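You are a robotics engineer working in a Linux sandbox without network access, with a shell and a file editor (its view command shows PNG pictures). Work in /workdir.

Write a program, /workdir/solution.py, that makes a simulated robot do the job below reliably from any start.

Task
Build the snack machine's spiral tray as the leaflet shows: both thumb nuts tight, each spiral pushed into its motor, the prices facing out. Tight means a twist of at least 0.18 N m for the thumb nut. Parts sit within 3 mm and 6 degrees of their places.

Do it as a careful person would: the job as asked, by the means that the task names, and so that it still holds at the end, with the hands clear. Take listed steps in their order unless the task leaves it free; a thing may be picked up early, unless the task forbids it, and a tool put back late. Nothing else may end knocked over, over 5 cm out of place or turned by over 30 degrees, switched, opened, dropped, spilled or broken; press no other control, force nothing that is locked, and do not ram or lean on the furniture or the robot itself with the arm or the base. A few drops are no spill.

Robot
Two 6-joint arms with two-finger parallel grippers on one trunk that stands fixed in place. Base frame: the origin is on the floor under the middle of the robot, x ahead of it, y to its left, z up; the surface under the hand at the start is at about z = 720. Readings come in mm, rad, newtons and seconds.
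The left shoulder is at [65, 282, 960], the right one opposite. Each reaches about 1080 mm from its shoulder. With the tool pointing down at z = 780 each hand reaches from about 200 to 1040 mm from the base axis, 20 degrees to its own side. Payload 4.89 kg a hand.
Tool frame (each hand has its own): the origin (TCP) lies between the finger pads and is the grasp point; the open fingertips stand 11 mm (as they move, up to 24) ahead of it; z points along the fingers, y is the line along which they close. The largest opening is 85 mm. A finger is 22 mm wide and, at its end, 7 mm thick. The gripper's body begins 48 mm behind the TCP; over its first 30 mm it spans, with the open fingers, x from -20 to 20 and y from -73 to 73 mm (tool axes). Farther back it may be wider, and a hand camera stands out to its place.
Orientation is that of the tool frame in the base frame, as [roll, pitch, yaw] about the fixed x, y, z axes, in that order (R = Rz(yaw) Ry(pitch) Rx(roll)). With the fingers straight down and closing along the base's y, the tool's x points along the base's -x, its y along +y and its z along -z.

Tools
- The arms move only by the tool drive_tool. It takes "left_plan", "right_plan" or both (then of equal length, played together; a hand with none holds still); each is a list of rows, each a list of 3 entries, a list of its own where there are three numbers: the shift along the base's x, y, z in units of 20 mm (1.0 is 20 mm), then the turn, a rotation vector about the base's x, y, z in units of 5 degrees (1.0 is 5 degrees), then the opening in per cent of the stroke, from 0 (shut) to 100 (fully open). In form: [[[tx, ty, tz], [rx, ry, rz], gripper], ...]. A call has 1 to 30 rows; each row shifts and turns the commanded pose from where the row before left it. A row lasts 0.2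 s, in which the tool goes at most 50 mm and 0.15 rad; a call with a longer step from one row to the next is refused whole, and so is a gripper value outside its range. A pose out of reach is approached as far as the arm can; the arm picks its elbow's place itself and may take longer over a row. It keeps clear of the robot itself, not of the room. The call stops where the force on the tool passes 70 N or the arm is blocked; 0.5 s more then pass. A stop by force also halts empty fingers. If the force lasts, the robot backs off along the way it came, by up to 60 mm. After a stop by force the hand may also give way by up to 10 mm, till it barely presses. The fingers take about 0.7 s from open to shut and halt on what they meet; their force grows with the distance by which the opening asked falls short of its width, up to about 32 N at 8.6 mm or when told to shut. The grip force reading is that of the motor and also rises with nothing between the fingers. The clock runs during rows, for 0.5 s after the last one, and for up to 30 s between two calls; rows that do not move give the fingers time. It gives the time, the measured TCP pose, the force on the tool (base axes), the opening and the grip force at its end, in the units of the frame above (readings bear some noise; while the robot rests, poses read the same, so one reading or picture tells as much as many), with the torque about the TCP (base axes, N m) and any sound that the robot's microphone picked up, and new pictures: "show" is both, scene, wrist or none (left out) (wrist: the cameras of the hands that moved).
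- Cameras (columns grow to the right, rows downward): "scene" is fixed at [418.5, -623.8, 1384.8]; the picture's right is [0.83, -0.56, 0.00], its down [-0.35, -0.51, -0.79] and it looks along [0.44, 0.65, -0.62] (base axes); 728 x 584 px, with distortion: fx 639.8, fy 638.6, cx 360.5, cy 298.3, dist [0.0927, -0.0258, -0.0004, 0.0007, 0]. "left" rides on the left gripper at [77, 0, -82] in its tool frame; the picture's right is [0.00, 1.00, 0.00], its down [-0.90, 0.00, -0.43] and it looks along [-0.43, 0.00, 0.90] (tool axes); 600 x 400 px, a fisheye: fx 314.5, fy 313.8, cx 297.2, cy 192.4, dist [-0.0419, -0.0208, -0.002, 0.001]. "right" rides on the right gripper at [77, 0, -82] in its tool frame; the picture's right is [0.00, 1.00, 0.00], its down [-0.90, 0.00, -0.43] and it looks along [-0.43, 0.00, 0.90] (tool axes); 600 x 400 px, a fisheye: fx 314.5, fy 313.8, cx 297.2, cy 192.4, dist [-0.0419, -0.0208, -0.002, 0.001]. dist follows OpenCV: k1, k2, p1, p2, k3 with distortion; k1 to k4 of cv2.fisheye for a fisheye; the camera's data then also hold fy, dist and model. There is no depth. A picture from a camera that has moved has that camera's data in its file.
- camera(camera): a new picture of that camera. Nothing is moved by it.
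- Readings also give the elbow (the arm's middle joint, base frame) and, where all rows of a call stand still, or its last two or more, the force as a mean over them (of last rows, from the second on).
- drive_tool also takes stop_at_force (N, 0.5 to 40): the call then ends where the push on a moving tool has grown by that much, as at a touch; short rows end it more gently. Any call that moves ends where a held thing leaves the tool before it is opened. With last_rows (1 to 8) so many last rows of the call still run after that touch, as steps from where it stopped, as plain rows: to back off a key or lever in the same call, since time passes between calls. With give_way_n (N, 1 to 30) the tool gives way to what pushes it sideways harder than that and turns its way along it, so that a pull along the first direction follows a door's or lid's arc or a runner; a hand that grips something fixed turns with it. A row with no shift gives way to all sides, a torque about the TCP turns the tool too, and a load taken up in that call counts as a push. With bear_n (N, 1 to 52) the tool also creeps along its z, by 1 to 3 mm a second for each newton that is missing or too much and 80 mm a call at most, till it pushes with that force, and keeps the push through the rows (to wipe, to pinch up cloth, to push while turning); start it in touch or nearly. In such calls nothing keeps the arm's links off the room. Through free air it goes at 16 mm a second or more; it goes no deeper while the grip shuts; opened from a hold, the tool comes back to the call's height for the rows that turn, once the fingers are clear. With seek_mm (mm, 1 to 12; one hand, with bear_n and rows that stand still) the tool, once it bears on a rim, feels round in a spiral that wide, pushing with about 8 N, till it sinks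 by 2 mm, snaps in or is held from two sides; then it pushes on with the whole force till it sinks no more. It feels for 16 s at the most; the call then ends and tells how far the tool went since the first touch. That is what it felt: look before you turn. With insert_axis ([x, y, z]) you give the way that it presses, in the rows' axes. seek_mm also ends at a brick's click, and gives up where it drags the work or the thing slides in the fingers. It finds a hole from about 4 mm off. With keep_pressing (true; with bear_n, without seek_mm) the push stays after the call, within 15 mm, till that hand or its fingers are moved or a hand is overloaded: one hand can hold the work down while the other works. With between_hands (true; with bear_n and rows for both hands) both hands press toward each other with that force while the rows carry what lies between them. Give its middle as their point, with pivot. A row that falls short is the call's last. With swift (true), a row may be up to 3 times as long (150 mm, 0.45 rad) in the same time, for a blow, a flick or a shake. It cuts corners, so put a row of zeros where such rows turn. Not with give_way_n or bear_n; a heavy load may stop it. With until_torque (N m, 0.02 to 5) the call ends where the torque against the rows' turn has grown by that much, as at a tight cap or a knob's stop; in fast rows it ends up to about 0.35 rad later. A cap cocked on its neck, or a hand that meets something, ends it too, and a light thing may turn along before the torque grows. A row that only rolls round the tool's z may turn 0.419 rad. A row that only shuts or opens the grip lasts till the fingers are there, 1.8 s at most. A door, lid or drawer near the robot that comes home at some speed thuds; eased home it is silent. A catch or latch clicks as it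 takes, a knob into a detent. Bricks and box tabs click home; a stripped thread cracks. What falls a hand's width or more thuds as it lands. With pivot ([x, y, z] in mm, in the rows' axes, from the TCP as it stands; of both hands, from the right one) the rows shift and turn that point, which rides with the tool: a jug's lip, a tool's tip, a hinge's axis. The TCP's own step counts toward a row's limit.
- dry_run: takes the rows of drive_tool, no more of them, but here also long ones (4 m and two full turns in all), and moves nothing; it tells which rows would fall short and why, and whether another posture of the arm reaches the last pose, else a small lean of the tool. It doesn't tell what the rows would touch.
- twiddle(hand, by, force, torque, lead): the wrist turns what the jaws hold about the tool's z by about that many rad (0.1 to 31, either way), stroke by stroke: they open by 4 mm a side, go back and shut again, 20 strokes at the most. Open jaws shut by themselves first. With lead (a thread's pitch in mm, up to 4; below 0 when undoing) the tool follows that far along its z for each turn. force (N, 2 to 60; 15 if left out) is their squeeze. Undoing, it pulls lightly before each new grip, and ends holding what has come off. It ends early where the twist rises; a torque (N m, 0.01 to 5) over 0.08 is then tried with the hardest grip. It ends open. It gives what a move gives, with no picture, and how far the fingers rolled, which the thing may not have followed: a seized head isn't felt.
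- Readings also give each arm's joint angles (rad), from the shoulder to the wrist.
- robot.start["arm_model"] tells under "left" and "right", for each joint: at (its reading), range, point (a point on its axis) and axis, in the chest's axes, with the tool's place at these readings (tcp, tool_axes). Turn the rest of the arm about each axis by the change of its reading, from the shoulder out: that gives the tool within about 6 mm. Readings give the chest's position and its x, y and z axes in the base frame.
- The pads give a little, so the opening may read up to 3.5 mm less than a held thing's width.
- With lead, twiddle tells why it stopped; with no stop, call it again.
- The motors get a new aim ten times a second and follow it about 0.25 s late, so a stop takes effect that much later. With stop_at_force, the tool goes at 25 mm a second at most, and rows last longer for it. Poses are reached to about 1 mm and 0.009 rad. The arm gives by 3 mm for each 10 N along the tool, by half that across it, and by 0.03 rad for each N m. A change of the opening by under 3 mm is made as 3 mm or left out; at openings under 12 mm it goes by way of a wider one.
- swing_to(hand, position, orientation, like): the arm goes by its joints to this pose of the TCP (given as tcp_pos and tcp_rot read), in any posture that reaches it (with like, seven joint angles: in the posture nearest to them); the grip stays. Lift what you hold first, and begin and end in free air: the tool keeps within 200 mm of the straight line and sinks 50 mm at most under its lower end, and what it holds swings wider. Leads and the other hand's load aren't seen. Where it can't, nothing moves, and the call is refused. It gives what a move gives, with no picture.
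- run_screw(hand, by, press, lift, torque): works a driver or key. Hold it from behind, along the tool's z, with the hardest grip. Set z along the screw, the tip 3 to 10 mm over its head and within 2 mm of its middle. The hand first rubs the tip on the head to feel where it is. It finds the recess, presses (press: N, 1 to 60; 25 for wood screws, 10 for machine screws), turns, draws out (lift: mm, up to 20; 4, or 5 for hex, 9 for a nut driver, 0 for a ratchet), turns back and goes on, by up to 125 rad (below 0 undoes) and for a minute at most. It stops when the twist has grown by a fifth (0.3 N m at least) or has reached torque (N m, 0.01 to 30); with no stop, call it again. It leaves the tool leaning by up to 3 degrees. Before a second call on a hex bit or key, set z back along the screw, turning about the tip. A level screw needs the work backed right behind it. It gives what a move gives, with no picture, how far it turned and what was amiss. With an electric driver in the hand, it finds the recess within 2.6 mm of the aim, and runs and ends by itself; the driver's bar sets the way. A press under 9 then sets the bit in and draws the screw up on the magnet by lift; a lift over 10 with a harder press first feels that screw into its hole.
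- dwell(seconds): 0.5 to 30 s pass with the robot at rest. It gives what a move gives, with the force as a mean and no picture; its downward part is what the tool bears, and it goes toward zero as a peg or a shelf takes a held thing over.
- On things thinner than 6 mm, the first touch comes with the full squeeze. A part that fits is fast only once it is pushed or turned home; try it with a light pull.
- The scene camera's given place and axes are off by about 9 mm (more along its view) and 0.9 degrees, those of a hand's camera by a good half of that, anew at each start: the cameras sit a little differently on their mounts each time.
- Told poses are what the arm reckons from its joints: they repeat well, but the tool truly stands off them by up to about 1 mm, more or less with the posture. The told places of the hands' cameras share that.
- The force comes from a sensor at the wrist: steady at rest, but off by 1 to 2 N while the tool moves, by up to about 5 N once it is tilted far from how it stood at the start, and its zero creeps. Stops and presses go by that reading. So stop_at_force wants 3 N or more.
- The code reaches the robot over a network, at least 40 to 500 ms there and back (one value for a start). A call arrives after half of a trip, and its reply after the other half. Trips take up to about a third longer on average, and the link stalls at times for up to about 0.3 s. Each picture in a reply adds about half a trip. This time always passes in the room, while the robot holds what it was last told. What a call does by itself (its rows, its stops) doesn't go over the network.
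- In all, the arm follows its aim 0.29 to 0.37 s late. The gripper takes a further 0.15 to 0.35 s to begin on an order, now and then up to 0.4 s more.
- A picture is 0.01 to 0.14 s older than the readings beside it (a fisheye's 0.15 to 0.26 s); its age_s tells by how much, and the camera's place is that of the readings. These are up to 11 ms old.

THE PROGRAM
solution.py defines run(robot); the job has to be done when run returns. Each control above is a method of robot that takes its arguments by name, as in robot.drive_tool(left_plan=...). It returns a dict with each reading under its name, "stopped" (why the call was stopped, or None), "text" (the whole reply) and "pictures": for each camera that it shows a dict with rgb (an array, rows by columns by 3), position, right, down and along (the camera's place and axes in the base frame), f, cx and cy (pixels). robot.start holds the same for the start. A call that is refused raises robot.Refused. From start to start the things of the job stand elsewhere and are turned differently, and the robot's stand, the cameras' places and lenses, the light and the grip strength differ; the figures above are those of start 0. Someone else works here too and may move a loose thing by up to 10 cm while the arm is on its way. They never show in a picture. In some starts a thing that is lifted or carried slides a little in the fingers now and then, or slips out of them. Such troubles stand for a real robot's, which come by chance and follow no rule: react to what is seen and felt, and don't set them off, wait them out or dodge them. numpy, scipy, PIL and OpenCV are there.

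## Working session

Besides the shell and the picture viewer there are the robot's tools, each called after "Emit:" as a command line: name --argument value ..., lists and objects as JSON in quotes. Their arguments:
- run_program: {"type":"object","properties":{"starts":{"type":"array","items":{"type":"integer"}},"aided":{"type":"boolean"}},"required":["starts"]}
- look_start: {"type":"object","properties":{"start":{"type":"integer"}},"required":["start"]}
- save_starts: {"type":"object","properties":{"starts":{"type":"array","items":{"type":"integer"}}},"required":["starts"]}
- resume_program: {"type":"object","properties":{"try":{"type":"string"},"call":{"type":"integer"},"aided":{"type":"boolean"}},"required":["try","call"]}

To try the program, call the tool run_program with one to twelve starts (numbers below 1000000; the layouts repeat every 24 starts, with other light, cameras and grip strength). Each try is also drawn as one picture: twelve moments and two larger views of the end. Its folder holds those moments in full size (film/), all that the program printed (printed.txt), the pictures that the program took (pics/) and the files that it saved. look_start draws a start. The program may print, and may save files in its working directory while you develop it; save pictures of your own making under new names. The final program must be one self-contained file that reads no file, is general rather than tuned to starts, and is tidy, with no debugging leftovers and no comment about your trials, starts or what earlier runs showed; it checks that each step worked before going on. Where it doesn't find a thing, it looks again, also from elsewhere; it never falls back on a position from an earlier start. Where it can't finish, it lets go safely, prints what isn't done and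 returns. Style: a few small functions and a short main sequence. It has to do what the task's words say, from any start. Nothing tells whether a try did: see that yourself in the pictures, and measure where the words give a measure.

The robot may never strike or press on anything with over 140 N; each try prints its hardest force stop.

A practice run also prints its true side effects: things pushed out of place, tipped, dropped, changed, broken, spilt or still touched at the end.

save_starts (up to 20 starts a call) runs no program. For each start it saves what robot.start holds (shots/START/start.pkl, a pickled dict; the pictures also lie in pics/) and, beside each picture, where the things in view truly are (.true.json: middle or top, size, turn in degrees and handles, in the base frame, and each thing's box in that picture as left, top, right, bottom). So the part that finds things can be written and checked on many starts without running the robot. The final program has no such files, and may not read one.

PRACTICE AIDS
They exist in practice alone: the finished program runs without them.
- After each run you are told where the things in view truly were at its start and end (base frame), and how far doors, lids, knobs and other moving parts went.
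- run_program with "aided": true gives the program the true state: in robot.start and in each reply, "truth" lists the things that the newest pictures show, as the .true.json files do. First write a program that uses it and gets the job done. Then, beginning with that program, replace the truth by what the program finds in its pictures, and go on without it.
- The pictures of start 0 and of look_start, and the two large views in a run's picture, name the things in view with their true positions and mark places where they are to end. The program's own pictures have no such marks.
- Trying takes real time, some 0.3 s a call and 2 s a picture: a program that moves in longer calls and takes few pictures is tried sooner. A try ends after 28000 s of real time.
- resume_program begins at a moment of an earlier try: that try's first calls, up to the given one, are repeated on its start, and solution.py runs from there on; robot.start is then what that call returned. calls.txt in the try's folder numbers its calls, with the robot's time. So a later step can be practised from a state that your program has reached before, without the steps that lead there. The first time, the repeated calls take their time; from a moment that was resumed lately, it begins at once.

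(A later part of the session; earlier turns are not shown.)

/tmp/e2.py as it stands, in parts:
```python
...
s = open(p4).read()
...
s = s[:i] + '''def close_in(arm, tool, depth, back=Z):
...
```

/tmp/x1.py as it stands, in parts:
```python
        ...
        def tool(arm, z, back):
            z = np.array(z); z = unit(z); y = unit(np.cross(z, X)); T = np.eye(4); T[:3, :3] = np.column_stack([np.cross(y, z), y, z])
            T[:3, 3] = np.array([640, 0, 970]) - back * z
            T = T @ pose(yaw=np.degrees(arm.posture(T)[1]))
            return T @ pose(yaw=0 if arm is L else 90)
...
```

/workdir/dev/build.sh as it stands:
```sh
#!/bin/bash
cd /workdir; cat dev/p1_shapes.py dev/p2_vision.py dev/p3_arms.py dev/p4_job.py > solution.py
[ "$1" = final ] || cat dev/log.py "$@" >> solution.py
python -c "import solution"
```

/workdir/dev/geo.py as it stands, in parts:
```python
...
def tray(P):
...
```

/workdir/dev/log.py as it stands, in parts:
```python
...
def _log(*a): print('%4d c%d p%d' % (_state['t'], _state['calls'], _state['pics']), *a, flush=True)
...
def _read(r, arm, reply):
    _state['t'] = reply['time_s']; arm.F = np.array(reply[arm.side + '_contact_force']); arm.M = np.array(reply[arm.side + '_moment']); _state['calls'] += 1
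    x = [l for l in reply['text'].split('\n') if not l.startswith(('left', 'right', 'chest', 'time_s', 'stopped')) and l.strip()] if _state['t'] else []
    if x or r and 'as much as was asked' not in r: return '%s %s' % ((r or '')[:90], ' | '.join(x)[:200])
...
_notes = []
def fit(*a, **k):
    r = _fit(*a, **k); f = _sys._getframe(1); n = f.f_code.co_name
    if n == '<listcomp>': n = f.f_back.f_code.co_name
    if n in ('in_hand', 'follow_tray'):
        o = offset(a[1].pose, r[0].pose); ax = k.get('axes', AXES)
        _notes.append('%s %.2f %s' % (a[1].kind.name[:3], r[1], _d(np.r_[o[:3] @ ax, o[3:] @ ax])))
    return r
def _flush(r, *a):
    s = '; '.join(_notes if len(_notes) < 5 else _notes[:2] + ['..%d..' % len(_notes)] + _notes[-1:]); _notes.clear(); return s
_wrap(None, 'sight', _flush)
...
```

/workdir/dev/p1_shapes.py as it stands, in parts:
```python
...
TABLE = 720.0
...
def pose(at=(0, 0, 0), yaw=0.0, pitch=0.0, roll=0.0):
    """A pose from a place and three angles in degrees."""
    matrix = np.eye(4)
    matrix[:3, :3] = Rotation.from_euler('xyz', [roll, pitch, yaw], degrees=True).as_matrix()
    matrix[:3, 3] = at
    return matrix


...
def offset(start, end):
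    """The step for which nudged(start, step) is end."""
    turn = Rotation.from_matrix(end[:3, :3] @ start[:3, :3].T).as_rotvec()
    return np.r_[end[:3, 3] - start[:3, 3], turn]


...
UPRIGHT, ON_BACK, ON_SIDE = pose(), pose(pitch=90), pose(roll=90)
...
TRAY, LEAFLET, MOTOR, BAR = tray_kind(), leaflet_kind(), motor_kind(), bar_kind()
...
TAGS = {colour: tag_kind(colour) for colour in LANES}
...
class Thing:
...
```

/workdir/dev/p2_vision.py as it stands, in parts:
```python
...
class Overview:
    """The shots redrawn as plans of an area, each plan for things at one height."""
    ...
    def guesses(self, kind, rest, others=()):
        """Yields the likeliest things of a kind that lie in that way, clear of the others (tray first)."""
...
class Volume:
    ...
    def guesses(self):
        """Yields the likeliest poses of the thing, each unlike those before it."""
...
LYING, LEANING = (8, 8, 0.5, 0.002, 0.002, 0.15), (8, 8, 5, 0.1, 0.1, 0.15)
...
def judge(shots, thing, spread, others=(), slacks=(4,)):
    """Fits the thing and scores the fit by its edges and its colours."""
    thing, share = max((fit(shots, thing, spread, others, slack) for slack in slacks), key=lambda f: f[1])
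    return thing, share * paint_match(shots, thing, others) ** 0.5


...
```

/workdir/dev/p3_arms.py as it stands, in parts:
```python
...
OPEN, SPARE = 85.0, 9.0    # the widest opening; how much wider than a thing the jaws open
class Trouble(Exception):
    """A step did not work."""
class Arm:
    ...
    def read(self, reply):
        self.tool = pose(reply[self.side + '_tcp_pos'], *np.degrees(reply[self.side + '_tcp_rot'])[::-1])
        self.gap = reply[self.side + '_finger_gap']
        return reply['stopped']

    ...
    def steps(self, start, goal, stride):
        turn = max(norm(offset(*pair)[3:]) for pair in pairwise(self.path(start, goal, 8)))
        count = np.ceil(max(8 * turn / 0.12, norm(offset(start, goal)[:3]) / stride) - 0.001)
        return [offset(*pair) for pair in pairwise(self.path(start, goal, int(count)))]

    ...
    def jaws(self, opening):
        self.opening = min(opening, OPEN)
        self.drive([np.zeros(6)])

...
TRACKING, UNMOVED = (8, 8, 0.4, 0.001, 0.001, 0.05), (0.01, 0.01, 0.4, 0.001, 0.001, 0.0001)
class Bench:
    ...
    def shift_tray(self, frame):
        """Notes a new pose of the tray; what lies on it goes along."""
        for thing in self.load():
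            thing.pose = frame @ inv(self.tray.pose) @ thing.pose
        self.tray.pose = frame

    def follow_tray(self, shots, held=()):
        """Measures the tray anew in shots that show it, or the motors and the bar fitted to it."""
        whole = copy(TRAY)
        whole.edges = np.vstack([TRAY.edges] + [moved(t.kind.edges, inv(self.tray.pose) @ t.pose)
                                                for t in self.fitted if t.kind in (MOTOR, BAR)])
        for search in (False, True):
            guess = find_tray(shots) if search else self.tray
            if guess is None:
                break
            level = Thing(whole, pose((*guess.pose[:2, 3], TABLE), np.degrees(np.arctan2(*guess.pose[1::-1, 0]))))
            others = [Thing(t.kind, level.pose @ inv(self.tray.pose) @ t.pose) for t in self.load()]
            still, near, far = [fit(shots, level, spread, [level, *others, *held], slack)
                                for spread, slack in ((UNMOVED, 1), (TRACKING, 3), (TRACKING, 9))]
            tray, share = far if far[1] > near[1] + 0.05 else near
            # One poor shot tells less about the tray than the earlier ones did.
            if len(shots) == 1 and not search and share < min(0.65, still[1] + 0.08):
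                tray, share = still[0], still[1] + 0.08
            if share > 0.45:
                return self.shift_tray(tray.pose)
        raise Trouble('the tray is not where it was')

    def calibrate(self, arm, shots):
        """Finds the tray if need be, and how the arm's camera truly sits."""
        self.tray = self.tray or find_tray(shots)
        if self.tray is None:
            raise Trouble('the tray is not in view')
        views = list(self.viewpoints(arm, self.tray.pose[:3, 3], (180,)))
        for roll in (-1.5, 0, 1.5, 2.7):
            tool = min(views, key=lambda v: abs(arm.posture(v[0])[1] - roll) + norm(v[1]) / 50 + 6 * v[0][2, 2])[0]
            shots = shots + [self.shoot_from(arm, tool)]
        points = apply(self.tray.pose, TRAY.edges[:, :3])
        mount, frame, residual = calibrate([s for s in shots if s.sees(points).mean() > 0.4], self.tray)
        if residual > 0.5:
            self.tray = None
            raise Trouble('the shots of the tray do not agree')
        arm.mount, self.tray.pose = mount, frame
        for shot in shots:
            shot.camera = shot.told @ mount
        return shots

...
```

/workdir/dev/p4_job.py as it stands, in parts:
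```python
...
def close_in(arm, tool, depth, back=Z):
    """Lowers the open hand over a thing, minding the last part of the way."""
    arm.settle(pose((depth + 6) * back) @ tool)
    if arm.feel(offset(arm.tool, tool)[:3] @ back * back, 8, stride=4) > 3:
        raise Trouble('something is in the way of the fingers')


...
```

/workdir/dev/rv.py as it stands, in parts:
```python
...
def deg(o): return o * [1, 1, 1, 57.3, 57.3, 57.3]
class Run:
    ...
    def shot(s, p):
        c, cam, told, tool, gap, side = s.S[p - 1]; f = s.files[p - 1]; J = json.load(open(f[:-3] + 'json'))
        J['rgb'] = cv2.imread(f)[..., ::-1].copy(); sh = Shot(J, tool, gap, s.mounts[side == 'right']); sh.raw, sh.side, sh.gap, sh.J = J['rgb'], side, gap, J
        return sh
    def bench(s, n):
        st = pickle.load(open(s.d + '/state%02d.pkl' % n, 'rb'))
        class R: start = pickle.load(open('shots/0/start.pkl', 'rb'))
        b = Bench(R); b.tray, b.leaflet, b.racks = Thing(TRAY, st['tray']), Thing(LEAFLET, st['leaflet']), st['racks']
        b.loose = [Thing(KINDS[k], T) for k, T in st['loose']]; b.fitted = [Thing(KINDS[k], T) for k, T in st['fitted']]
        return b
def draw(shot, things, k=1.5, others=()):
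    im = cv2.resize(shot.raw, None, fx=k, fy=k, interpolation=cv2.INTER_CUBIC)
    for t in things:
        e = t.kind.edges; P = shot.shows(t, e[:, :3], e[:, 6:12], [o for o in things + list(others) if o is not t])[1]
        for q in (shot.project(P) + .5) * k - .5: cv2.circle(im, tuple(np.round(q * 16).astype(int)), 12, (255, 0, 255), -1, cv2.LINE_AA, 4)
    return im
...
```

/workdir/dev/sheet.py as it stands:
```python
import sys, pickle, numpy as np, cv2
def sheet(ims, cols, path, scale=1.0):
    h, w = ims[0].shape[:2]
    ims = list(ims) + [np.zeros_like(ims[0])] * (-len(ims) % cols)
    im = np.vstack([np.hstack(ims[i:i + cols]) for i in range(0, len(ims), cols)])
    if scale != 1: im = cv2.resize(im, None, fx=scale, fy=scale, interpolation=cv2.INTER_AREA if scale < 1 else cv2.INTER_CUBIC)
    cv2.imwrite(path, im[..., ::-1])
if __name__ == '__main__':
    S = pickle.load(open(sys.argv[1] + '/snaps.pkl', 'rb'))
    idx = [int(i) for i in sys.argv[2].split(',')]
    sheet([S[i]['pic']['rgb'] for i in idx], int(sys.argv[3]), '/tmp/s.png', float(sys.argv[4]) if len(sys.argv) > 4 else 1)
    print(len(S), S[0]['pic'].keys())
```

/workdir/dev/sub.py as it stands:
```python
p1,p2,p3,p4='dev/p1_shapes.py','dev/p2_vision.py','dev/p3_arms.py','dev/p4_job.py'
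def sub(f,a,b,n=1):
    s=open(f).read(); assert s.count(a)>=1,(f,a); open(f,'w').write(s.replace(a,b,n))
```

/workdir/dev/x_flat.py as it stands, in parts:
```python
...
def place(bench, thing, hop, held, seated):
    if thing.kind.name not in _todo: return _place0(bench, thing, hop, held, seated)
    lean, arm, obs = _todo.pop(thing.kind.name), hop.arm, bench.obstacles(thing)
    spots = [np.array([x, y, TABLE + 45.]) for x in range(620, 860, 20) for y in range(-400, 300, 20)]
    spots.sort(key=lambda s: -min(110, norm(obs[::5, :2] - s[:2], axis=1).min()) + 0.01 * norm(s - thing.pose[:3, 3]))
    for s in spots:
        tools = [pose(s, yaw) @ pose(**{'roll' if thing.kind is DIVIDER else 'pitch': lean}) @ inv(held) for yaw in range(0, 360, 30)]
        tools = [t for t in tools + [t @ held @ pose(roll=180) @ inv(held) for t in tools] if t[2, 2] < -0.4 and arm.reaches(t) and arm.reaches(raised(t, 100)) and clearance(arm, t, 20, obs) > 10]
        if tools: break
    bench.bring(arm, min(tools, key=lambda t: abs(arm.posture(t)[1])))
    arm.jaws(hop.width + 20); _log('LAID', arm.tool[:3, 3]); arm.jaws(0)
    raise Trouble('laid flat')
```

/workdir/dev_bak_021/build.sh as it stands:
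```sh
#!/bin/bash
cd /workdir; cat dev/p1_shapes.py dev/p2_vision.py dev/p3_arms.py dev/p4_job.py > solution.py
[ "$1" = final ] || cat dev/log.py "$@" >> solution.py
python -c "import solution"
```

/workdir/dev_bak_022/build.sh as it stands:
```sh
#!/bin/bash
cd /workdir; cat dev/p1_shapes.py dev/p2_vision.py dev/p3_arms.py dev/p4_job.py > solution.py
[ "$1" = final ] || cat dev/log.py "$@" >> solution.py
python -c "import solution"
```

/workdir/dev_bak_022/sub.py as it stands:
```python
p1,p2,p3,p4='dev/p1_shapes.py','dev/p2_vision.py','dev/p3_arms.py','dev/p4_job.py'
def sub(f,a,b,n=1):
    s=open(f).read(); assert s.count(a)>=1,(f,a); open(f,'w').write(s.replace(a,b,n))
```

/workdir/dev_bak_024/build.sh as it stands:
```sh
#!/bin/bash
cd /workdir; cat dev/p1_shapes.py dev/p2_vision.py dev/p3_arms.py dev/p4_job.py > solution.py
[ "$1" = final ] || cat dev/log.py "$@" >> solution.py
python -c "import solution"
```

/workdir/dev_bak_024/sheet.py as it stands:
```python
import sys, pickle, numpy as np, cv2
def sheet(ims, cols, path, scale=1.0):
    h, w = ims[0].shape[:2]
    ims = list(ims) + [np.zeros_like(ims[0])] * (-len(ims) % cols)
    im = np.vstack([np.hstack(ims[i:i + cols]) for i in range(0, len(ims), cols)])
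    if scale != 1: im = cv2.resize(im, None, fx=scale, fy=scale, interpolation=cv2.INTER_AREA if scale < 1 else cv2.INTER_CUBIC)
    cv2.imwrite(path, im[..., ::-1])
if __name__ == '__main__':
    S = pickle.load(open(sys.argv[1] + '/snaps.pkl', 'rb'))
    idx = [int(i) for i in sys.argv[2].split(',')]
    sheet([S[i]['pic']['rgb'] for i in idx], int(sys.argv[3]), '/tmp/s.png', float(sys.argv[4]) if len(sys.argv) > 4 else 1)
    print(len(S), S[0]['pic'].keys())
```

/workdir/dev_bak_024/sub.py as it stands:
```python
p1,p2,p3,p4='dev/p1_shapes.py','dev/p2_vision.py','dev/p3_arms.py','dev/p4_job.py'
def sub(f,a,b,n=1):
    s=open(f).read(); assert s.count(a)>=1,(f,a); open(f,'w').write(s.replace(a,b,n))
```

```bash
cd /workdir; sed -i "s/'time_s', 'stopped'))/'time_s', 'stopped', 'stops so far'))/" dev/log.py; grep -v "read  stops so far" runs/024_start26/printed.txt | grep -v "^    \| settle \| tray tra" | cut -c1-210 | head -90
```

```text
1528 c551 p0 read  taken 
1528 c552 p0 read  taken 
1528 c552 p0 === install divider [-12. -75.  32.]
1541 c557 p2 examine (divider[ 703.5 -186.7  753.5] y75.2 up1.00, 0.66) moved [ 0.2  0.4 -0.4  0.1 -0.   0.1]
1541 c557 p2 plan hop 1.9 left w4 goal[-12. -75.  32.] y180 tilt 0 at [ 0.1  0.  35.8] 
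1552 c560 p3 divider above 0.60 [-0.1 -0.4 -0.   0.  -0.  -0.2]
1557 c562 p3 feel [  0.   -0.  -20.1] left -0.1 F [-0.1  0.7 -0.3] M [-12.  -2.   1.] gap 13.2 
1559 c563 p3 jaws gap 4.0 F [ 0.   0.7 -0.2] 
1569 c566 p3 LAID [ 789.4 -299.1  792.7]
1571 c567 p3 jaws gap 0.0 F [0.  0.1 0.3] 
1572 c568 p3 jaws gap 0.0 F [0.2 0.  0.6] 
1572 c568 p3 put_down divider[ 800.6 -319.1  753.5] y75.1 up1.00 
Trouble: laid flat.
1630 c601 p18 search (divider[ 791.8 -301.3  720.4] y29.8 up-0.06, 0.59) [13s]
1630 c601 p18 survey 
1630 c601 p18 === install divider [-12. -75.  32.]
1653 c605 p20 examine (divider[ 791.4 -301.2  721.7] y29.8 up0.00, 0.70) moved [-0.4  0.2  1.2 -3.  -2.3 -0. ]
1653 c605 p20 plan hop 10.9 right w52 goal[-12. -75.  32.] y0 >> hop 2.4 left w4 goal[-12. -75.  32.] y0 at [-29.8   0.   37.9] tilt 0 at [-0.  19.5  0. ] 
1658 c607 p21 divider above 0.47 [-0.   0.2 -0.   0.  -0.  -0. ]
1668 c613 p21 feel [  0.   -0.  -19.9] left -0.2 F [ 0.7 -0.4  0. ] M [ 2.  8. -1.] gap 61.2 
1671 c614 p21 jaws gap 52.0 F [ 1.  -0.5 -0.2] 
1686 c619 p23 in_hand div 0.52 [-0.  -0.1 -0.   0.   0.   0.3]; div 0.75 [ 0.  -0.2 -0.8 -0.  -0.1  0.4] 
1696 c625 p23 feel [ -7.7 -11.3 -13.6] left 0.5 F [ 1.6  1.  -0.5] M [-14.  17. -10.] gap 13.2 
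1698 c626 p23 jaws gap 4.0 F [0.7 1.  0.2] 
1715 c631 p24 sight div 0.65 [-0.  -0.5  0.   0.  -0.  -0. ]; div 0.63 [-0.4 -0.5  0.5  0.   0.1 -0. ]; ..5..; tra 0.43 [-4.2  0.6 -0.4 -0.   0.1  0.1] 
1718 c633 p25 sight div 0.61 [ 0.  -0.1 -0.   0.   0.  -0. ]; div 0.65 [ 0.2 -0.1 -0.4  0.  -0.5  0. ]; ..5..; tra 0.42 [-5.  -0.   0.   0.1 -0.1 -0.5] 
1729 c639 p25 feel [ -0.   -0.  -33.3] left 6.8 F [-0.1  0.4  0.9] M [-4. -7. -5.] gap 4.0 
1739 c645 p27 examine (divider[689.8  46.5 751.6] y-6.3 up1.00, 0.80) moved [ 0.1  0.1 -0.3 -0.  -0.   0.2]
1739 c645 p27 === install blue tag [-108.   112.5   22. ]
1758 c651 p29 examine (blue tag[ 891.8 -100.2  743.3] y-15.6 up1.00, 0.53) moved [ 0.2  0.3 -0.4  0.   0.   0.1]
1758 c651 p29 plan hop 1.3 right w5 goal[-108.   112.5   22. ] y0 tilt 0 at [ 0.   0.  23.9] 
1762 c653 p30 blue tag above 0.55 [-0.1 -0.1  0.   0.   0.  -0.3]
1769 c657 p30 feel [ -0.   0. -22.] left -0.8 F [ 0.7 -0.5 -0.2] M [ 3.  7. -2.] gap 13.9 
1771 c658 p30 jaws gap 4.8 F [ 0.7 -0.4  0.1] 
1781 c661 p30 LAID [ 791.1 -334.3  781.2]
1782 c662 p30 jaws gap 0.0 F [-2.7 -0.4 -1.3] 
1783 c663 p30 jaws gap 0.0 F [-2.7 -0.6 -1.3] 
1783 c663 p30 put_down blue tag[ 799.  -320.1  743.3] y-16.0 up1.00 
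Trouble: laid flat.
1844 c697 p45 search (blue tag[ 790.7 -324.4  722.4] y-124.5 up0.03, 0.67) [14s]
1844 c697 p45 survey 
1844 c697 p45 === install blue tag [-108.   112.5   22. ]
1866 c701 p47 examine (blue tag[ 790.8 -324.3  722.7] y-124.4 up0.03, 0.65) moved [ 0.1  0.1  0.4 -0.   0.   0.2]
1866 c701 p47 plan hop 6.0 right w52 goal[-108.   112.5   22. ] y0 tilt 28 at [-21.2   0.   11.9] 
1871 c703 p48 blue tag above 0.64 [-0.2 -0.1 -0.   0.  -0.  -0.2]
1881 c709 p48 feel [  0.1  -0.1 -22. ] left -0.5 F [-1.6 -0.1 -1.3] M [  5. -32.  -3.] gap 61.2 
1884 c710 p48 jaws gap 52.0 F [-1.5 -0.6 -1.4] 
1894 c714 p49 sight blu 0.60 [ 0.3  0.3  0.  -0.  -0.   0. ]; blu 0.80 [-0.1  0.2  0.9 -0.1 -2.   0.1]; ..5..; tra 0.67 [ 0.5  0.7  0.4 -0.   0.1 -0. ] 
1896 c716 p50 sight blu 0.58 [ 0.3  0.3  0.  -0.  -0.1  0. ]; blu 0.68 [-0.2  0.3  0.9  0.  -1.6  0. ]; ..5..; tra 0.66 [ 0.2 -0.1  0.5 -0.   0.1  0. ] 
1907 c722 p50 feel [ -0.   -0.  -26.1] left 6.5 F [-2.3  0.1 -1.7] M [  2. -83.  15.] gap 52.0 
1922 c728 p52 examine (blue tag[615.7 244.1 741.5] y-7.0 up1.00, 0.60) moved [-0.3  0.  -0.8  0.   0.  -0.4]
1922 c728 p52 === install purple tag [-108.    37.5   22. ]
1935 c732 p54 examine (purple tag[ 906.1 -197.5  743.4] y-15.7 up1.00, 0.68) moved [ 0.4  0.  -0.4  0.   0.   0.2]
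1935 c732 p54 plan hop 1.2 right w52 goal[-108.    37.5   22. ] y0 tilt 0 at [-0.  -0.  20.5] 
1938 c734 p55 purple tag above 0.69 [ 0.1  0.  -0.   0.   0.  -0.2]
1943 c736 p55 feel [ -0.   -0.  -21.6] left -0.3 F [ 0.5 -0.6 -0.4] M [ 6.  4. -1.] gap 61.2 
1945 c737 p55 jaws gap 52.0 F [ 0.6 -0.6 -0.4] 
1953 c740 p55 LAID [ 825.1 -340.   778.5]
1955 c741 p55 jaws gap 0.0 F [-2.6 -0.4 -2.4] 
1956 c742 p55 jaws gap 0.0 F [-2.4 -0.4 -2.4] 
1956 c742 p55 put_down purple tag[ 839.6 -340.1  743.4] y-15.9 up1.00 
Trouble: laid flat.
2019 c776 p70 search (purple tag[ 818.4 -341.8  722.2] y146.1 up-0.00, 0.56) [12s]
2019 c776 p70 survey 
2019 c776 p70 === install purple tag [-108.    37.5   22. ]
2044 c780 p72 examine (purple tag[ 818.5 -341.7  722.6] y146.4 up0.00, 0.62) moved [   0.2    0.1    0.5    0.3   -0.2 -179.9]
2044 c780 p72 plan hop 9.1 right w52 goal[-108.    37.5   22. ] y0 >> hop 0.7 left w5 goal[-108.    37.5   22. ] y0 at [-0.  -0.  23.9] tilt 0 at [19. -0.  0.] [3s]
2053 c782 p73 purple tag above 0.53 [-0.3 -0.1 -0.   0.   0.  -0. ]
2063 c788 p73 feel [ -0.   -0.  -22.2] left 2.2 F [ 0.  -0.3  3.6] M [-1. 12. -3.] gap 61.6 
2065 c789 p73 read stopped in row 1 (right hand): the force on the tool passed its limit at 70 N (the reading stops so far: 1, the hardest at 70 N 
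2065 c789 p73 jaws gap 0.0 F [ 0.4 -2.9  2.5] 
Trouble: the jaws missed the purple tag.
2127 c823 p88 search (purple tag[ 788.2 -399.5  722.5] y-149.1 up-0.01, 0.64) [12s]
2127 c823 p88 survey 
2127 c823 p88 === install purple tag [-108.    37.5   22. ]
2151 c827 p90 examine (purple tag[ 788.2 -399.6  722.3] y-148.5 up-0.01, 0.63) moved [ 0.  -0.1 -0.1 -0.   0.  -0. ]
2151 c827 p90 plan hop 9.2 right w52 goal[-108.    37.5   22. ] y0 >> hop 0.7 left w5 goal[-108.    37.5   22. ] y0 at [ 0.  -0.  23.9] tilt 1 at [18.9  0.  -0.2] [5s]
2161 c829 p91 purple tag above 0.54 [ 0.   0.1 -0.   0.   0.   0.2]
2171 c835 p91 feel [  0.1   0.2 -22. ] left -0.3 F [ 0.9 -0.8 -0.4] M [ 9.  9. -2.] gap 61.2 
2173 c836 p91 jaws gap 52.0 F [-0.2 -1.2  3.2] 
2188 c841 p93 in_hand pur 0.43 [ 0.3 -0.   0.  -0.  -0.   0. ]; pur 0.63 [ 2.   0.5 -0.9  0.1  0.9 -0. ]; ..10..; pur 0.42 [-1.   0.2 -1.4  0.  -3.7 -0.1] 
2198 c847 p93 feel [ -9.  -12.9 -16. ] left -0.4 F [ 0.2  2.  -0.3] M [-21.   2.   9.] gap 13.9 
2200 c848 p93 jaws gap 4.8 F [-0.6  1.7  0.1] 
2220 c854 p94 sight pur 0.52 [ 0.   0.2  0.   0.  -0.   0. ]; pur 0.59 [-0.3  0.1  1.5  0.   0.   0. ]; ..5..; tra 0.50 [-1.6  0.5  1.1  0.  -0.   0.5] 
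2222 c856 p95 sight pur 0.43 [ 0.1 -0.   0.   0.  -0.   0. ]; pur 0.56 [-0.7 -0.2  3.2  0.1  0.7  0. ]; ..13..; tra 0.52 [-1.7  1.3  0.2 -0.  -0.   0.3] 
2233 c862 p95 read stopped in row 13 (left hand): the force on the tool changed by as much as was asked; the  stops so far: 1, the hardest at 70 N 
2233 c862 p95 feel [ -0.   -0.  -26.1] left 7.9 F [0.7 0.6 1.2] M [-8.  1.  1.] gap 4.8 
2245 c868 p97 examine (purple tag[607.1 168.8 741.8] y-6.8 up1.00, 0.60) moved [-0.2 -0.4 -0.2 -0.   0.  -0.3]
2245 c868 p97 === install orange tag [-108.   -37.5   22. ]
2261 c873 p99 examine (orange tag[ 867.5 -187.   743.3] y-15.8 up1.00, 0.65) moved [ 0.2  0.1 -0.4 -0.   0.  -0.3]
```

```bash
cd /workdir && grep "p7[23] " runs/024_start26/printed.txt | cut -c1-200; grep -n "^78[5-9]\|^79[0-1]" runs/024_start26/calls.txt | cut -c1-400; cat > /tmp/v.py <<'EOF'
exec(open('dev/rv.py').read())
R=Run('024_start26'); t=Thing(TAGS['purple'], pose((818.2,-341.8,722.5),146.4)@pose(pitch=90))
sheet([draw(R.shot(p),[t],1.2) for p in (71,72,73,91)],2,'/tmp/s.png')
print(R.shot(73).tool, R.shot(73).gap)
EOF
python /tmp/v.py
```

```text
2044 c780 p72 examine (purple tag[ 818.5 -341.7  722.6] y146.4 up0.00, 0.62) moved [   0.2    0.1    0.5    0.3   -0.2 -179.9]
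2044 c780 p72 plan hop 9.1 right w52 goal[-108.    37.5   22. ] y0 >> hop 0.7 left w5 goal[-108.    37.5   22. ] y0 at [-0.  -0.  23.9] tilt 0 at [19. -0.  0.] [3s]
2053 c782 p73 purple tag above 0.53 [-0.3 -0.1 -0.   0.   0.  -0. ]
2061 c787 p73 settle [ 818.3 -341.8  763.5] err [ 0.9 -0.5  0.2  0.4  0.   0. ] 
2063 c788 p73 feel [ -0.   -0.  -22.2] left 2.2 F [ 0.  -0.3  3.6] M [-1. 12. -3.] gap 61.6 
2065 c789 p73 read stopped in row 1 (right hand): the force on the tool passed its limit at 70 N (the reading stops so far: 1, the hardest at 70 N 
2065 c789 p73 jaws gap 0.0 F [ 0.4 -2.9  2.5] 
2066 c790 p73 read  stops so far: 1, the hardest at 70 N 
2068 c791 p73 read  stops so far: 1, the hardest at 70 N 
2072 c792 p73 read  stops so far: 1, the hardest at 70 N 
785:785 2058.4 s drive_tool
786:786 2059.8 s drive_tool
787:787 2061.1 s drive_tool
788:788 2063.2 s drive_tool
789:789 2065.0 s drive_tool
790:790 2066.7 s drive_tool
791:791 2068.6 s drive_tool
[[  -0.97    0.24    0.    819.6 ]
 [   0.24    0.97   -0.   -341.8 ]
 [  -0.     -0.     -1.    802.1 ]
 [   0.      0.      0.      1.  ]] 61.2
```

View /tmp/s.png

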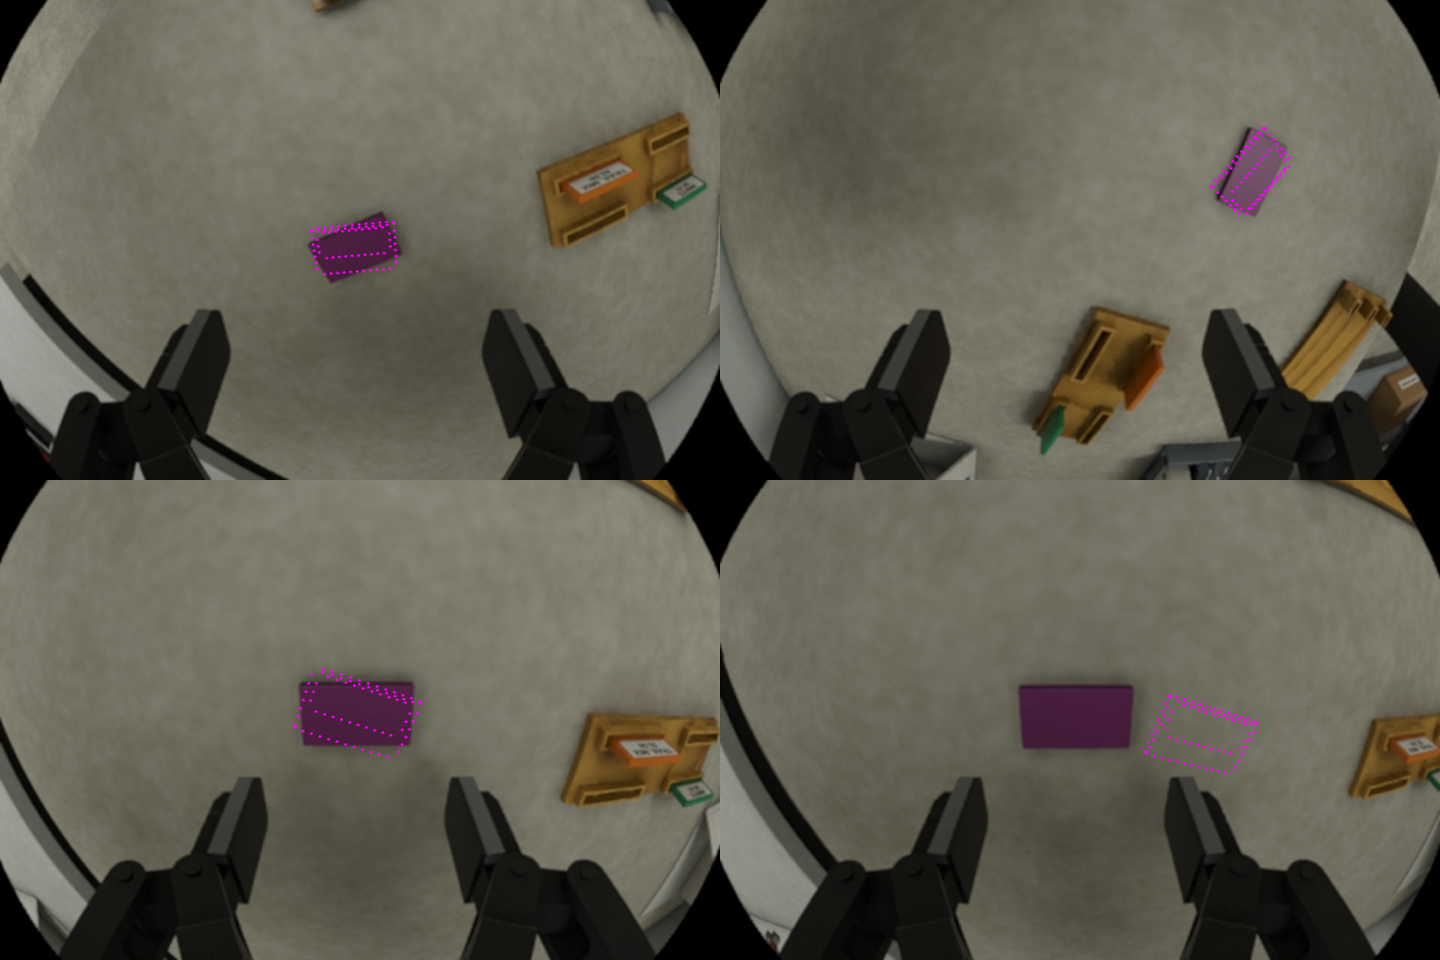

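```bash
cd /workdir && ls runs/024_start26 runs/024_start26/film; grep -l "has been moved\|is not where" runs/*/printed.txt; grep -h -B3 "has been moved" runs/02[0-2]*/printed.txt | cut -c1-170 | head -20
```

```text
runs/024_start26:
calls.txt
film
film.png
pics
printed.txt
shots.pkl
solution.py
state13.pkl
state14.pkl
state15.pkl
state16.pkl
state17.pkl

runs/024_start26/film:
00_1348s.png
01_1425s.png
02_1500s.png
03_1580s.png
04_1664s.png
05_1753s.png
06_1943s.png
07_2053s.png
08_2162s.png
09_2276s.png
10_2397s.png
11_2402s.png
runs/015_start0/printed.txt
runs/016_start0/printed.txt
runs/017_start0/printed.txt
runs/020_start19/printed.txt
runs/021_start1/printed.txt
runs/021_start10/printed.txt
runs/021_start13/printed.txt
runs/021_start19/printed.txt
runs/021_start4/printed.txt
runs/021_start9/printed.txt
 620 c221 p69 examine (motor[ 792.3 -347.2  742.7] y-50.7 up-0.00, 0.64) moved [ 0.1  0.4 -0.1 -0.  -0.1  0.1]
 620 c221 p69 plan hop 4.5 right w28 goal[  95.  -112.5   34. ] y0 tilt 45 at [ 0.1 21.5 20.3] 
 625 c223 p70 motor above 0.11 [ 0.9  0.4 -0.   0.   0.  -0.2]
Trouble: the motor has been moved.
--
1806 c567 p184 examine (spiral[880.4 498.9 748.2] y-7.4 up-0.83, 0.39) moved [  1.2  -1.4  -5.8 -72.8   5.    0. ]
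1806 c567 p184 plan hop 3.3 left w50 goal[  0.7 -37.5  31. ] y0 tilt 15 at [ 57.1   9.6 -14.1] 
1819 c570 p185 spiral above 0.00 [ 0.3 -2.6 -0.   0.  -0.   0.8]
Trouble: the spiral has been moved.
--
1081 c359 p93 examine (spiral[713.3 114.9 751.4] y-174.0 up0.27, 0.41) moved [ -6.1  -2.2   0.8 -89.5  -9.7  -0.2]
1081 c359 p93 plan hop 3.8 left w50 goal[  0.7 112.5  31. ] y0 tilt 28 at [ 52.3 -16.6   4.6] 
1086 c361 p94 spiral above 0.22 [-0.3  0.6  0.  -0.   0.  -0.2]
Trouble: the spiral has been moved.
```

```bash
cd /workdir && grep -H "Trouble" runs/02[0-2]*/printed.txt | cut -c6-140 | sort | uniq -c | sort -k2,2 | head -60; cat > /tmp/v.py <<'EOF'
exec(open('dev/rv.py').read())
R=Run('024_start26'); b=R.bench(15)
for p,at in ((73,(818.2,-341.8)),(91,(788.2,-399.6))):
    sh=R.shot(p); print(sh.tool[:3].round(2))
    best=max((judge([sh],Thing(TAGS['purple'],pose((*at,722.5),y)@pose(pitch=-90)),LYING) for y in range(0,180,10)),key=lambda f:f[1]); print(best[0].pose[:3].round(2),best[1])
EOF
python /tmp/v.py
```

```text
      1 020_start19/printed.txt:Trouble: the motor has been moved.
      1 020_start19/printed.txt:Trouble: the right arm did not arrive (stopped in row 5 (right hand): the held thing left the tool; the command
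      1 020_start19/printed.txt:Trouble: the spiral has been moved.
      6 020_start19/printed.txt:Trouble: a spiral is not where it was.
      1 021_start1/printed.txt:Trouble: a orange tag is not where it was.
      6 021_start1/printed.txt:Trouble: there is no orange tag that can be brought to its place.
      1 021_start10/printed.txt:Trouble: a bar is not where it was.
      1 021_start10/printed.txt:Trouble: a orange tag is not where it was.
      6 021_start10/printed.txt:Trouble: there is no orange tag that can be brought to its place.
      1 021_start13/printed.txt:Trouble: a blue tag is not where it was.
      1 021_start13/printed.txt:Trouble: the spiral does not go in.
      1 021_start19/printed.txt:Trouble: a spiral is not where it was.
      1 021_start19/printed.txt:Trouble: the left arm did not arrive (stopped in row 3 (left hand): the held thing left the tool; the commanded
      1 021_start19/printed.txt:Trouble: the right arm did not arrive (stopped in row 5 (right hand): the held thing left the tool; the command
      1 021_start19/printed.txt:Trouble: the spiral slipped out.
      2 021_start19/printed.txt:Trouble: the spiral does not go in.
      7 021_start19/printed.txt:Trouble: a blue tag is not where it was.
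      1 021_start4/printed.txt:Trouble: a orange tag is not where it was.
      1 021_start4/printed.txt:Trouble: the spiral does not go in.
      6 021_start4/printed.txt:Trouble: there is no orange tag that can be brought to its place.
      1 021_start9/printed.txt:Trouble: the spiral has been moved.
      7 021_start9/printed.txt:Trouble: a spiral is not where it was.
      1 022_start27/printed.txt:Trouble: something is in the way of the fingers.
      1 022_start29/printed.txt:Trouble: the right arm did not arrive (stopped in row 13 (right hand): the held thing left the tool; the comman
      1 022_start29/printed.txt:Trouble: the right arm did not arrive (stopped in row 5 (right hand): the held thing left the tool; the command
      7 022_start29/printed.txt:Trouble: there is no spiral that can be brought to its place.
      1 022_start31/printed.txt:Trouble: the left arm did not arrive (stopped in row 5 (left hand): the held thing left the tool; the commanded
      7 022_start31/printed.txt:Trouble: there is no spiral that can be brought to its place.
      7 022_start35/printed.txt:Trouble: there is no spiral that can be brought to its place.
      1 022_start38/printed.txt:Trouble: the right arm did not arrive (stopped in row 16 (right hand): the held thing left the tool; the comman
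      2 022_start38/printed.txt:Trouble: the left arm did not arrive (stopped in row 5 (left hand): the held thing left the tool; the commanded
      6 022_start38/printed.txt:Trouble: there is no blue tag that can be brought to its place.
      1 022_start9/printed.txt:Trouble: something is in the way of the fingers.
[[  -0.97    0.24    0.    819.6 ]
 [   0.24    0.97   -0.   -341.8 ]
 [  -0.     -0.     -1.    802.1 ]]
[[   0.     -0.24    0.97  818.47]
 [  -0.     -0.97   -0.24 -341.89]
 [   1.     -0.     -0.    722.03]] 0.554215906426493
[[  -0.96    0.3     0.01  787.9 ]
 [   0.3     0.96    0.   -399.7 ]
 [  -0.      0.01   -1.    802.  ]]
[[   0.     -0.3     0.95  788.33]
 [  -0.     -0.95   -0.3  -399.49]
 [   1.     -0.     -0.    722.1 ]] 0.5681000981698513
```

```bash
cd /workdir && for r in 022_start27 022_start9; do grep -v "^    " runs/$r/printed.txt | grep -B6 -A5 "something is in the way" | grep -v "tray tra" | cut -c1-170; echo; done;  grep -v "^    " runs/021_start10/printed.txt | grep -B3 -A5 "a bar is not" | cut -c1-170;
```

```text
  70 c40 p19 === install bar [ 0.  0. 12.]
 113 c44 p21 examine (bar[630.2 170.4 725.5] y175.6 up1.00, 0.54) moved [-0.1  1.1 -0.2 -0.   0.1  0.1]
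 113 c44 p21 plan hop 0.9 left w30 goal[ 0.  0. 12.] y180 tilt 0 at [ 0.   0.  19.9] 
 126 c48 p22 bar above 0.78 [ 0.4 -1.2  0.   0.  -0.  -0. ]
 131 c51 p22 settle [630.7 169.2 760.9] err [-0.1 -0.   0.1 -0.4  0.2  0.2] 
 132 c52 p22 feel [ -0.   -0.  -15.6] left 9.4 F [-0.6  0.7  3.2] M [-2.  2.  0.] gap 38.9 
Trouble: something is in the way of the fingers.
 194 c86 p37 survey 
 194 c86 p37 === install bar [ 0.  0. 12.]
 216 c90 p39 examine (bar[661.  228.4 725.3] y176.3 up1.00, 0.58) moved [-0.2  0.1  0.2  0.  -0.   0. ]
 216 c90 p39 plan hop 1.0 left w30 goal[ 0.  0. 12.] y180 tilt 0 at [-0.   0.  19.9] 

1430 c526 p129 examine (divider[731.4 149.5 762.5] y-174.6 up0.97, 0.49) moved [  4.2  -5.5  10.8 -13.4  -5.   -1.5]
1430 c526 p129 plan hop 3.4 left w4 goal[-12.  75.  32.] y0 tilt 20 at [ 1.9  6.7 45.4] 
1434 c528 p130 divider above 0.73 [-1.5 -0.1  0.   0.   0.   0.7]
1438 c531 p130 settle [724.7 153.2 828. ] err [ 0.1 -0.2  0.3 -0.2  0.1 -0.1] 
1440 c532 p130 feel [ -0.   -0.  -20.3] left 4.8 F [-0.1  1.   1.9] M [-13.  11.  -3.] gap 13.6 
Trouble: something is in the way of the fingers.
1503 c566 p145 survey 
1503 c566 p145 === install divider [-12.  75.  32.]
1516 c570 p147 examine (divider[731.6 155.4 760.9] y-173.8 up0.99, 0.67) moved [-0.5 -0.2  0.6  0.   0.  -0. ]

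 394 c196 p56 === install bar [95.  0. 68.]
 405 c200 p58 tray tra 0.68 [-1.6  0.1 -0.3  0.   0.1 -0. ]; tra 0.68 [-1.5  0.1 -0.3  0.   0.1 -0. ] tray[709.9 166.9 719.7] y7.3 up1.00
 405 c200 p58 examine (bar[715.6 167.  731.5] y5.9 up1.00, 0.33) moved [ 5.6  0.2 -0.2  0.   0.  -1.4]
Trouble: a bar is not where it was.
 437 c223 p69 tray tra 0.73 [ 0.1 -1.3  0.4 -0.1  0.  -0.1]; tra 0.73 [ 0.1 -1.3  0.4 -0.1  0.  -0.1] tray[710.  165.6 720.4] y7.2 up1.00
 452 c231 p73 survey 
 452 c231 p73 === install bar [95.  0. 68.]
 472 c235 p75 tray tra 0.76 [ 0.3 -0.2 -0.3 -0.1  0.  -0.1]; tra 0.76 [ 0.3 -0.2 -0.3 -0.1  0.  -0.1] tray[710.4 165.4 719.7] y7.1 up1.00
 472 c235 p75 examine (bar[715.9 165.6 731.8] y5.9 up1.00, 0.58) moved [-0.5  0.1  0.7  0.   0.   0.1]
```

```bash
cd /workdir && cat > /tmp/e6.py <<'EOF'
exec(open('dev/sub.py').read())
sub(p4, "@ back * back, 8, stride=4) > 3:", "@ back * back, 8, stride=4) > 1.5:")
sub(p4, '''    arm.jaws(0)
    if abs(arm.gap - hop.width + 1) > 2 + hop.width / 20:
        raise Trouble(f'the jaws missed the {thing.kind.name}')
''', '''    # Jaws that shut on nothing would push their tips into the table.
    for opening in (hop.width - 10, 0) if hop.width > 20 else (0,):
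        arm.jaws(opening)
        if abs(arm.gap - hop.width + 1) > 2 + hop.width / 20:
            raise Trouble(f'the jaws missed the {thing.kind.name}')
''')
sub(p3, "            if share > 0.45:\n", "            if share > (0.38 if self.fitted else 0.45):\n")
EOF
python /tmp/e6.py; cat > /tmp/v.py <<'EOF'
exec(open('dev/rv.py').read())
R=Run('024_start26'); rng=np.random.default_rng(0)
_fit = fit; last = []
def fit(*a, **k):
    r = _fit(*a, **k); last.append(r[1]); return r
for ps,n in (((112,113,114,115),17),((110,111),17),((109,),17),((25,),13)):
    shots=[R.shot(p) for p in ps]; out=[]
    for i in range(8):
        b=R.bench(n); T=b.tray.pose.copy(); a=rng.uniform(0,6.28); d=rng.uniform(5,100); b.shift_tray(pose((d*np.cos(a),d*np.sin(a),0))@T); last.clear()
        try: b.follow_tray(shots); r='%.1f'%norm(offset(T,b.tray.pose)[:2])
        except Trouble: r='!'
        out.append('%d:%.2f>%s'%(d,max(last[:3]),r))
    print(ps,*out)
EOF
timeout 500 python /tmp/v.py
```

```text
(112, 113, 114, 115) 30:0.19>! 6:0.48>0.1 91:0.14>! 74:0.14>! 93:0.14>! 5:0.51>0.2 8:0.47>0.2 21:0.28>!
(110, 111) 56:0.14>! 45:0.22>! 16:0.28>! 66:0.19>! 41:0.20>! 98:0.18>! 66:0.21>! 41:0.21>!
(109,) 73:0.19>! 34:0.24>! 89:0.19>! 38:0.17>! 35:0.25>! 37:0.23>! 89:0.17>! 64:0.33>!
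(25,) 84:0.21>! 27:0.30>! 10:0.39>10.6 19:0.44>17.6 80:0.29>! 9:0.59>9.9 23:0.33>! 60:0.17>!
```

```bash
cd /workdir && cat > /tmp/v.py <<'EOF'
exec(open('dev/rv.py').read())
for name,cases in (('024_start26',(((112,113,114,115),17),((110,111),17),((109,),17),((25,),13))),('022_start9',(((166,),13),((167,168),13),((100,101),9),((60,61),4)))):
  R=Run(name)
  for ps,n in cases:
    shots=[R.shot(p) for p in ps]; b=R.bench(n); t0=time.time()
    print(ps,[ '%.0f/%.0f'%(norm(o[:2]),o[5]) for g in islice(Overview(shots).guesses(TRAY,UPRIGHT),4) for o in [deg(offset(b.tray.pose,g.pose))]],'%.0fs'%(time.time()-t0))
EOF
timeout 500 python /tmp/v.py
```

```text
(112, 113, 114, 115) ['1/0', '185/-179', '70/-25', '281/177'] 3s
(110, 111) ['1/0', '186/179', '188/-179', '72/-25'] 3s
(109,) ['24/0', '85/-41', '95/3', '80/132'] 3s
(25,) ['1/1', '186/179', '185/179', '84/-2'] 3s
(166,) ['3/-1', '89/-180', '181/-141', '93/-174'] 3s
(167, 168) ['3/-1', '184/-180', '91/-7', '184/-180'] 3s
(100, 101) ['1/-1', '186/-180', '185/-180', '90/-3'] 3s
(60, 61) ['1/-1', '184/178', '184/-180', '68/-24'] 3s
```

```bash
cd /workdir && cat > /tmp/e7.py <<'EOF'
exec(open('dev/sub.py').read())
s = open(p3).read()
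i, j = s.index('        for search in (False, True):'), s.index('    def calibrate(self')
s = s[:i] + '''
        def track(guess, spread, slack):
            level = Thing(whole, pose((*guess.pose[:2, 3], TABLE), np.degrees(np.arctan2(*guess.pose[1::-1, 0]))))
            load = [Thing(t.kind, level.pose @ inv(self.tray.pose) @ t.pose) for t in self.load()]
            return fit(shots, level, spread, [level, *load, *held], slack)

        still, near, far = (track(self.tray, *how) for how in ((UNMOVED, 1), (TRACKING, 3), (TRACKING, 9)))
        tray, share = far if far[1] > near[1] + 0.05 else near
        # One poor shot tells less about the tray than the earlier ones did.
        if len(shots) == 1 and share < min(0.65, still[1] + 0.08):
            tray = still[0]
        if share < 0.6:
            found, better = track(next(Overview(shots).guesses(TRAY, UPRIGHT)), TRACKING, 5)
            tray, share = (found, better) if better > share + 0.08 else (tray, share)
        if share < 0.36:
            raise Trouble('the tray is not where it was')
        self.shift_tray(tray.pose)

''' + s[j:]
open(p3, 'w').write(s)
sub('dev/log.py', "if n in ('in_hand', 'follow_tray'):", "if n in ('in_hand', 'track'):")
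sub('dev/log.py', "if len(_notes) < 5 else _notes[:2] + ['..%d..' % len(_notes)] + _notes[-1:]", "if len(_notes) < 7 else _notes[:2] + ['..%d..' % len(_notes)] + _notes[-4:]")
EOF
python /tmp/e7.py; cat > /tmp/v.py <<'EOF'
exec(open('dev/rv.py').read())
R=Run('024_start26'); rng=np.random.default_rng(0)
_fit = fit; last = []
def fit(*a, **k):
    r = _fit(*a, **k); last.append(r[1]); return r
for ps,n in (((112,113,114,115),17),((110,111),17),((109,),17),((25,),13)):
    shots=[R.shot(p) for p in ps]; out=[]
    for i in range(6):
        b=R.bench(n); T=b.tray.pose.copy(); a=rng.uniform(0,6.28); d=rng.uniform(5,60); b.shift_tray(pose((d*np.cos(a),d*np.sin(a),0))@T); last.clear()
        try: b.follow_tray(shots); r='%.1f'%norm(offset(T,b.tray.pose)[:2])
        except Trouble: r='!'
        out.append('%d:%.2f>%s'%(d,max(last),r))
    print(ps,*out)
EOF
timeout 500 python /tmp/v.py
```

```text
(112, 113, 114, 115) 19:0.47>0.3 5:0.52>0.2 55:0.47>0.3 45:0.47>0.3 56:0.47>0.3 5:0.51>0.3
(110, 111) 6:0.52>0.4 14:0.50>0.3 34:0.50>0.3 28:0.50>0.3 11:0.50>0.3 40:0.50>0.3
(109,) 26:0.23>! 58:0.20>! 40:0.22>! 26:0.28>! 44:0.20>! 22:0.26>!
(25,) 53:0.77>0.5 24:0.77>0.5 22:0.77>0.5 23:0.77>0.5 53:0.77>0.5 39:0.77>0.5
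```

```bash
cd /workdir && cat > dev/x_drop.py <<'EOF'

# ---- dev: opens the jaws during a carry, to practise recovery
import random as _random
_rng = _random.Random(0)
_armed = dict(moves=None, arm=None)
RATE = 0.1
_pick0, _drive0, _run1 = pick, Arm.drive, run
def run(robot):
    _rng.seed(int(abs(robot.start['right_tcp_pos'][0]) * 1000) + int(robot.start['pictures']['left']['rgb'].sum()))
    _run1(robot)
def pick(bench, thing, hop):
    held = _pick0(bench, thing, hop)
    _armed.update(moves=None if _rng.random() > RATE else int(_rng.random() < 0.45), arm=hop.arm, width=hop.width)
    return held
def _drive(arm, steps, **options):
    if _armed['moves'] is None or arm is not _armed['arm'] or arm.opening or len(steps) < 4 or norm(steps[0][:3]) < 10 or options: return _drive0(arm, steps, **options)
    if _armed['moves'] > 0: _armed['moves'] = -1; return _drive0(arm, steps, **options)
    n = len(steps) - 1 if _armed['moves'] == 0 else int(_rng.uniform(0.1, 1) * (len(steps) - 1))
    _armed['moves'] = None
    rows = [[list(s[:3] / 20), list(np.degrees(s[3:]) / 5), 0 if i < n else min(100, (_armed['width'] + 6) / OPEN * 100)] for i, s in enumerate(steps[:n + 3])]
    for part in (rows[:-30], rows[-30:]):
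        if part: arm.read(arm.robot.drive_tool(**{arm.side + '_plan': part}))
    _log('INJECTED DROP at', arm.tool[:3, 3])
    return 'the held thing left the tool'
Arm.drive = _drive
EOF
dev/build.sh dev/x_drop.py; python - <<'EOF'
import pickle
s=pickle.load(open('/workdir/shots/0/start.pkl','rb')); print(s['pictures'].keys())
EOF
rm -rf dev_bak_025; cp -r dev dev_bak_025
```

```text
dict_keys(['scene', 'right', 'left'])
```

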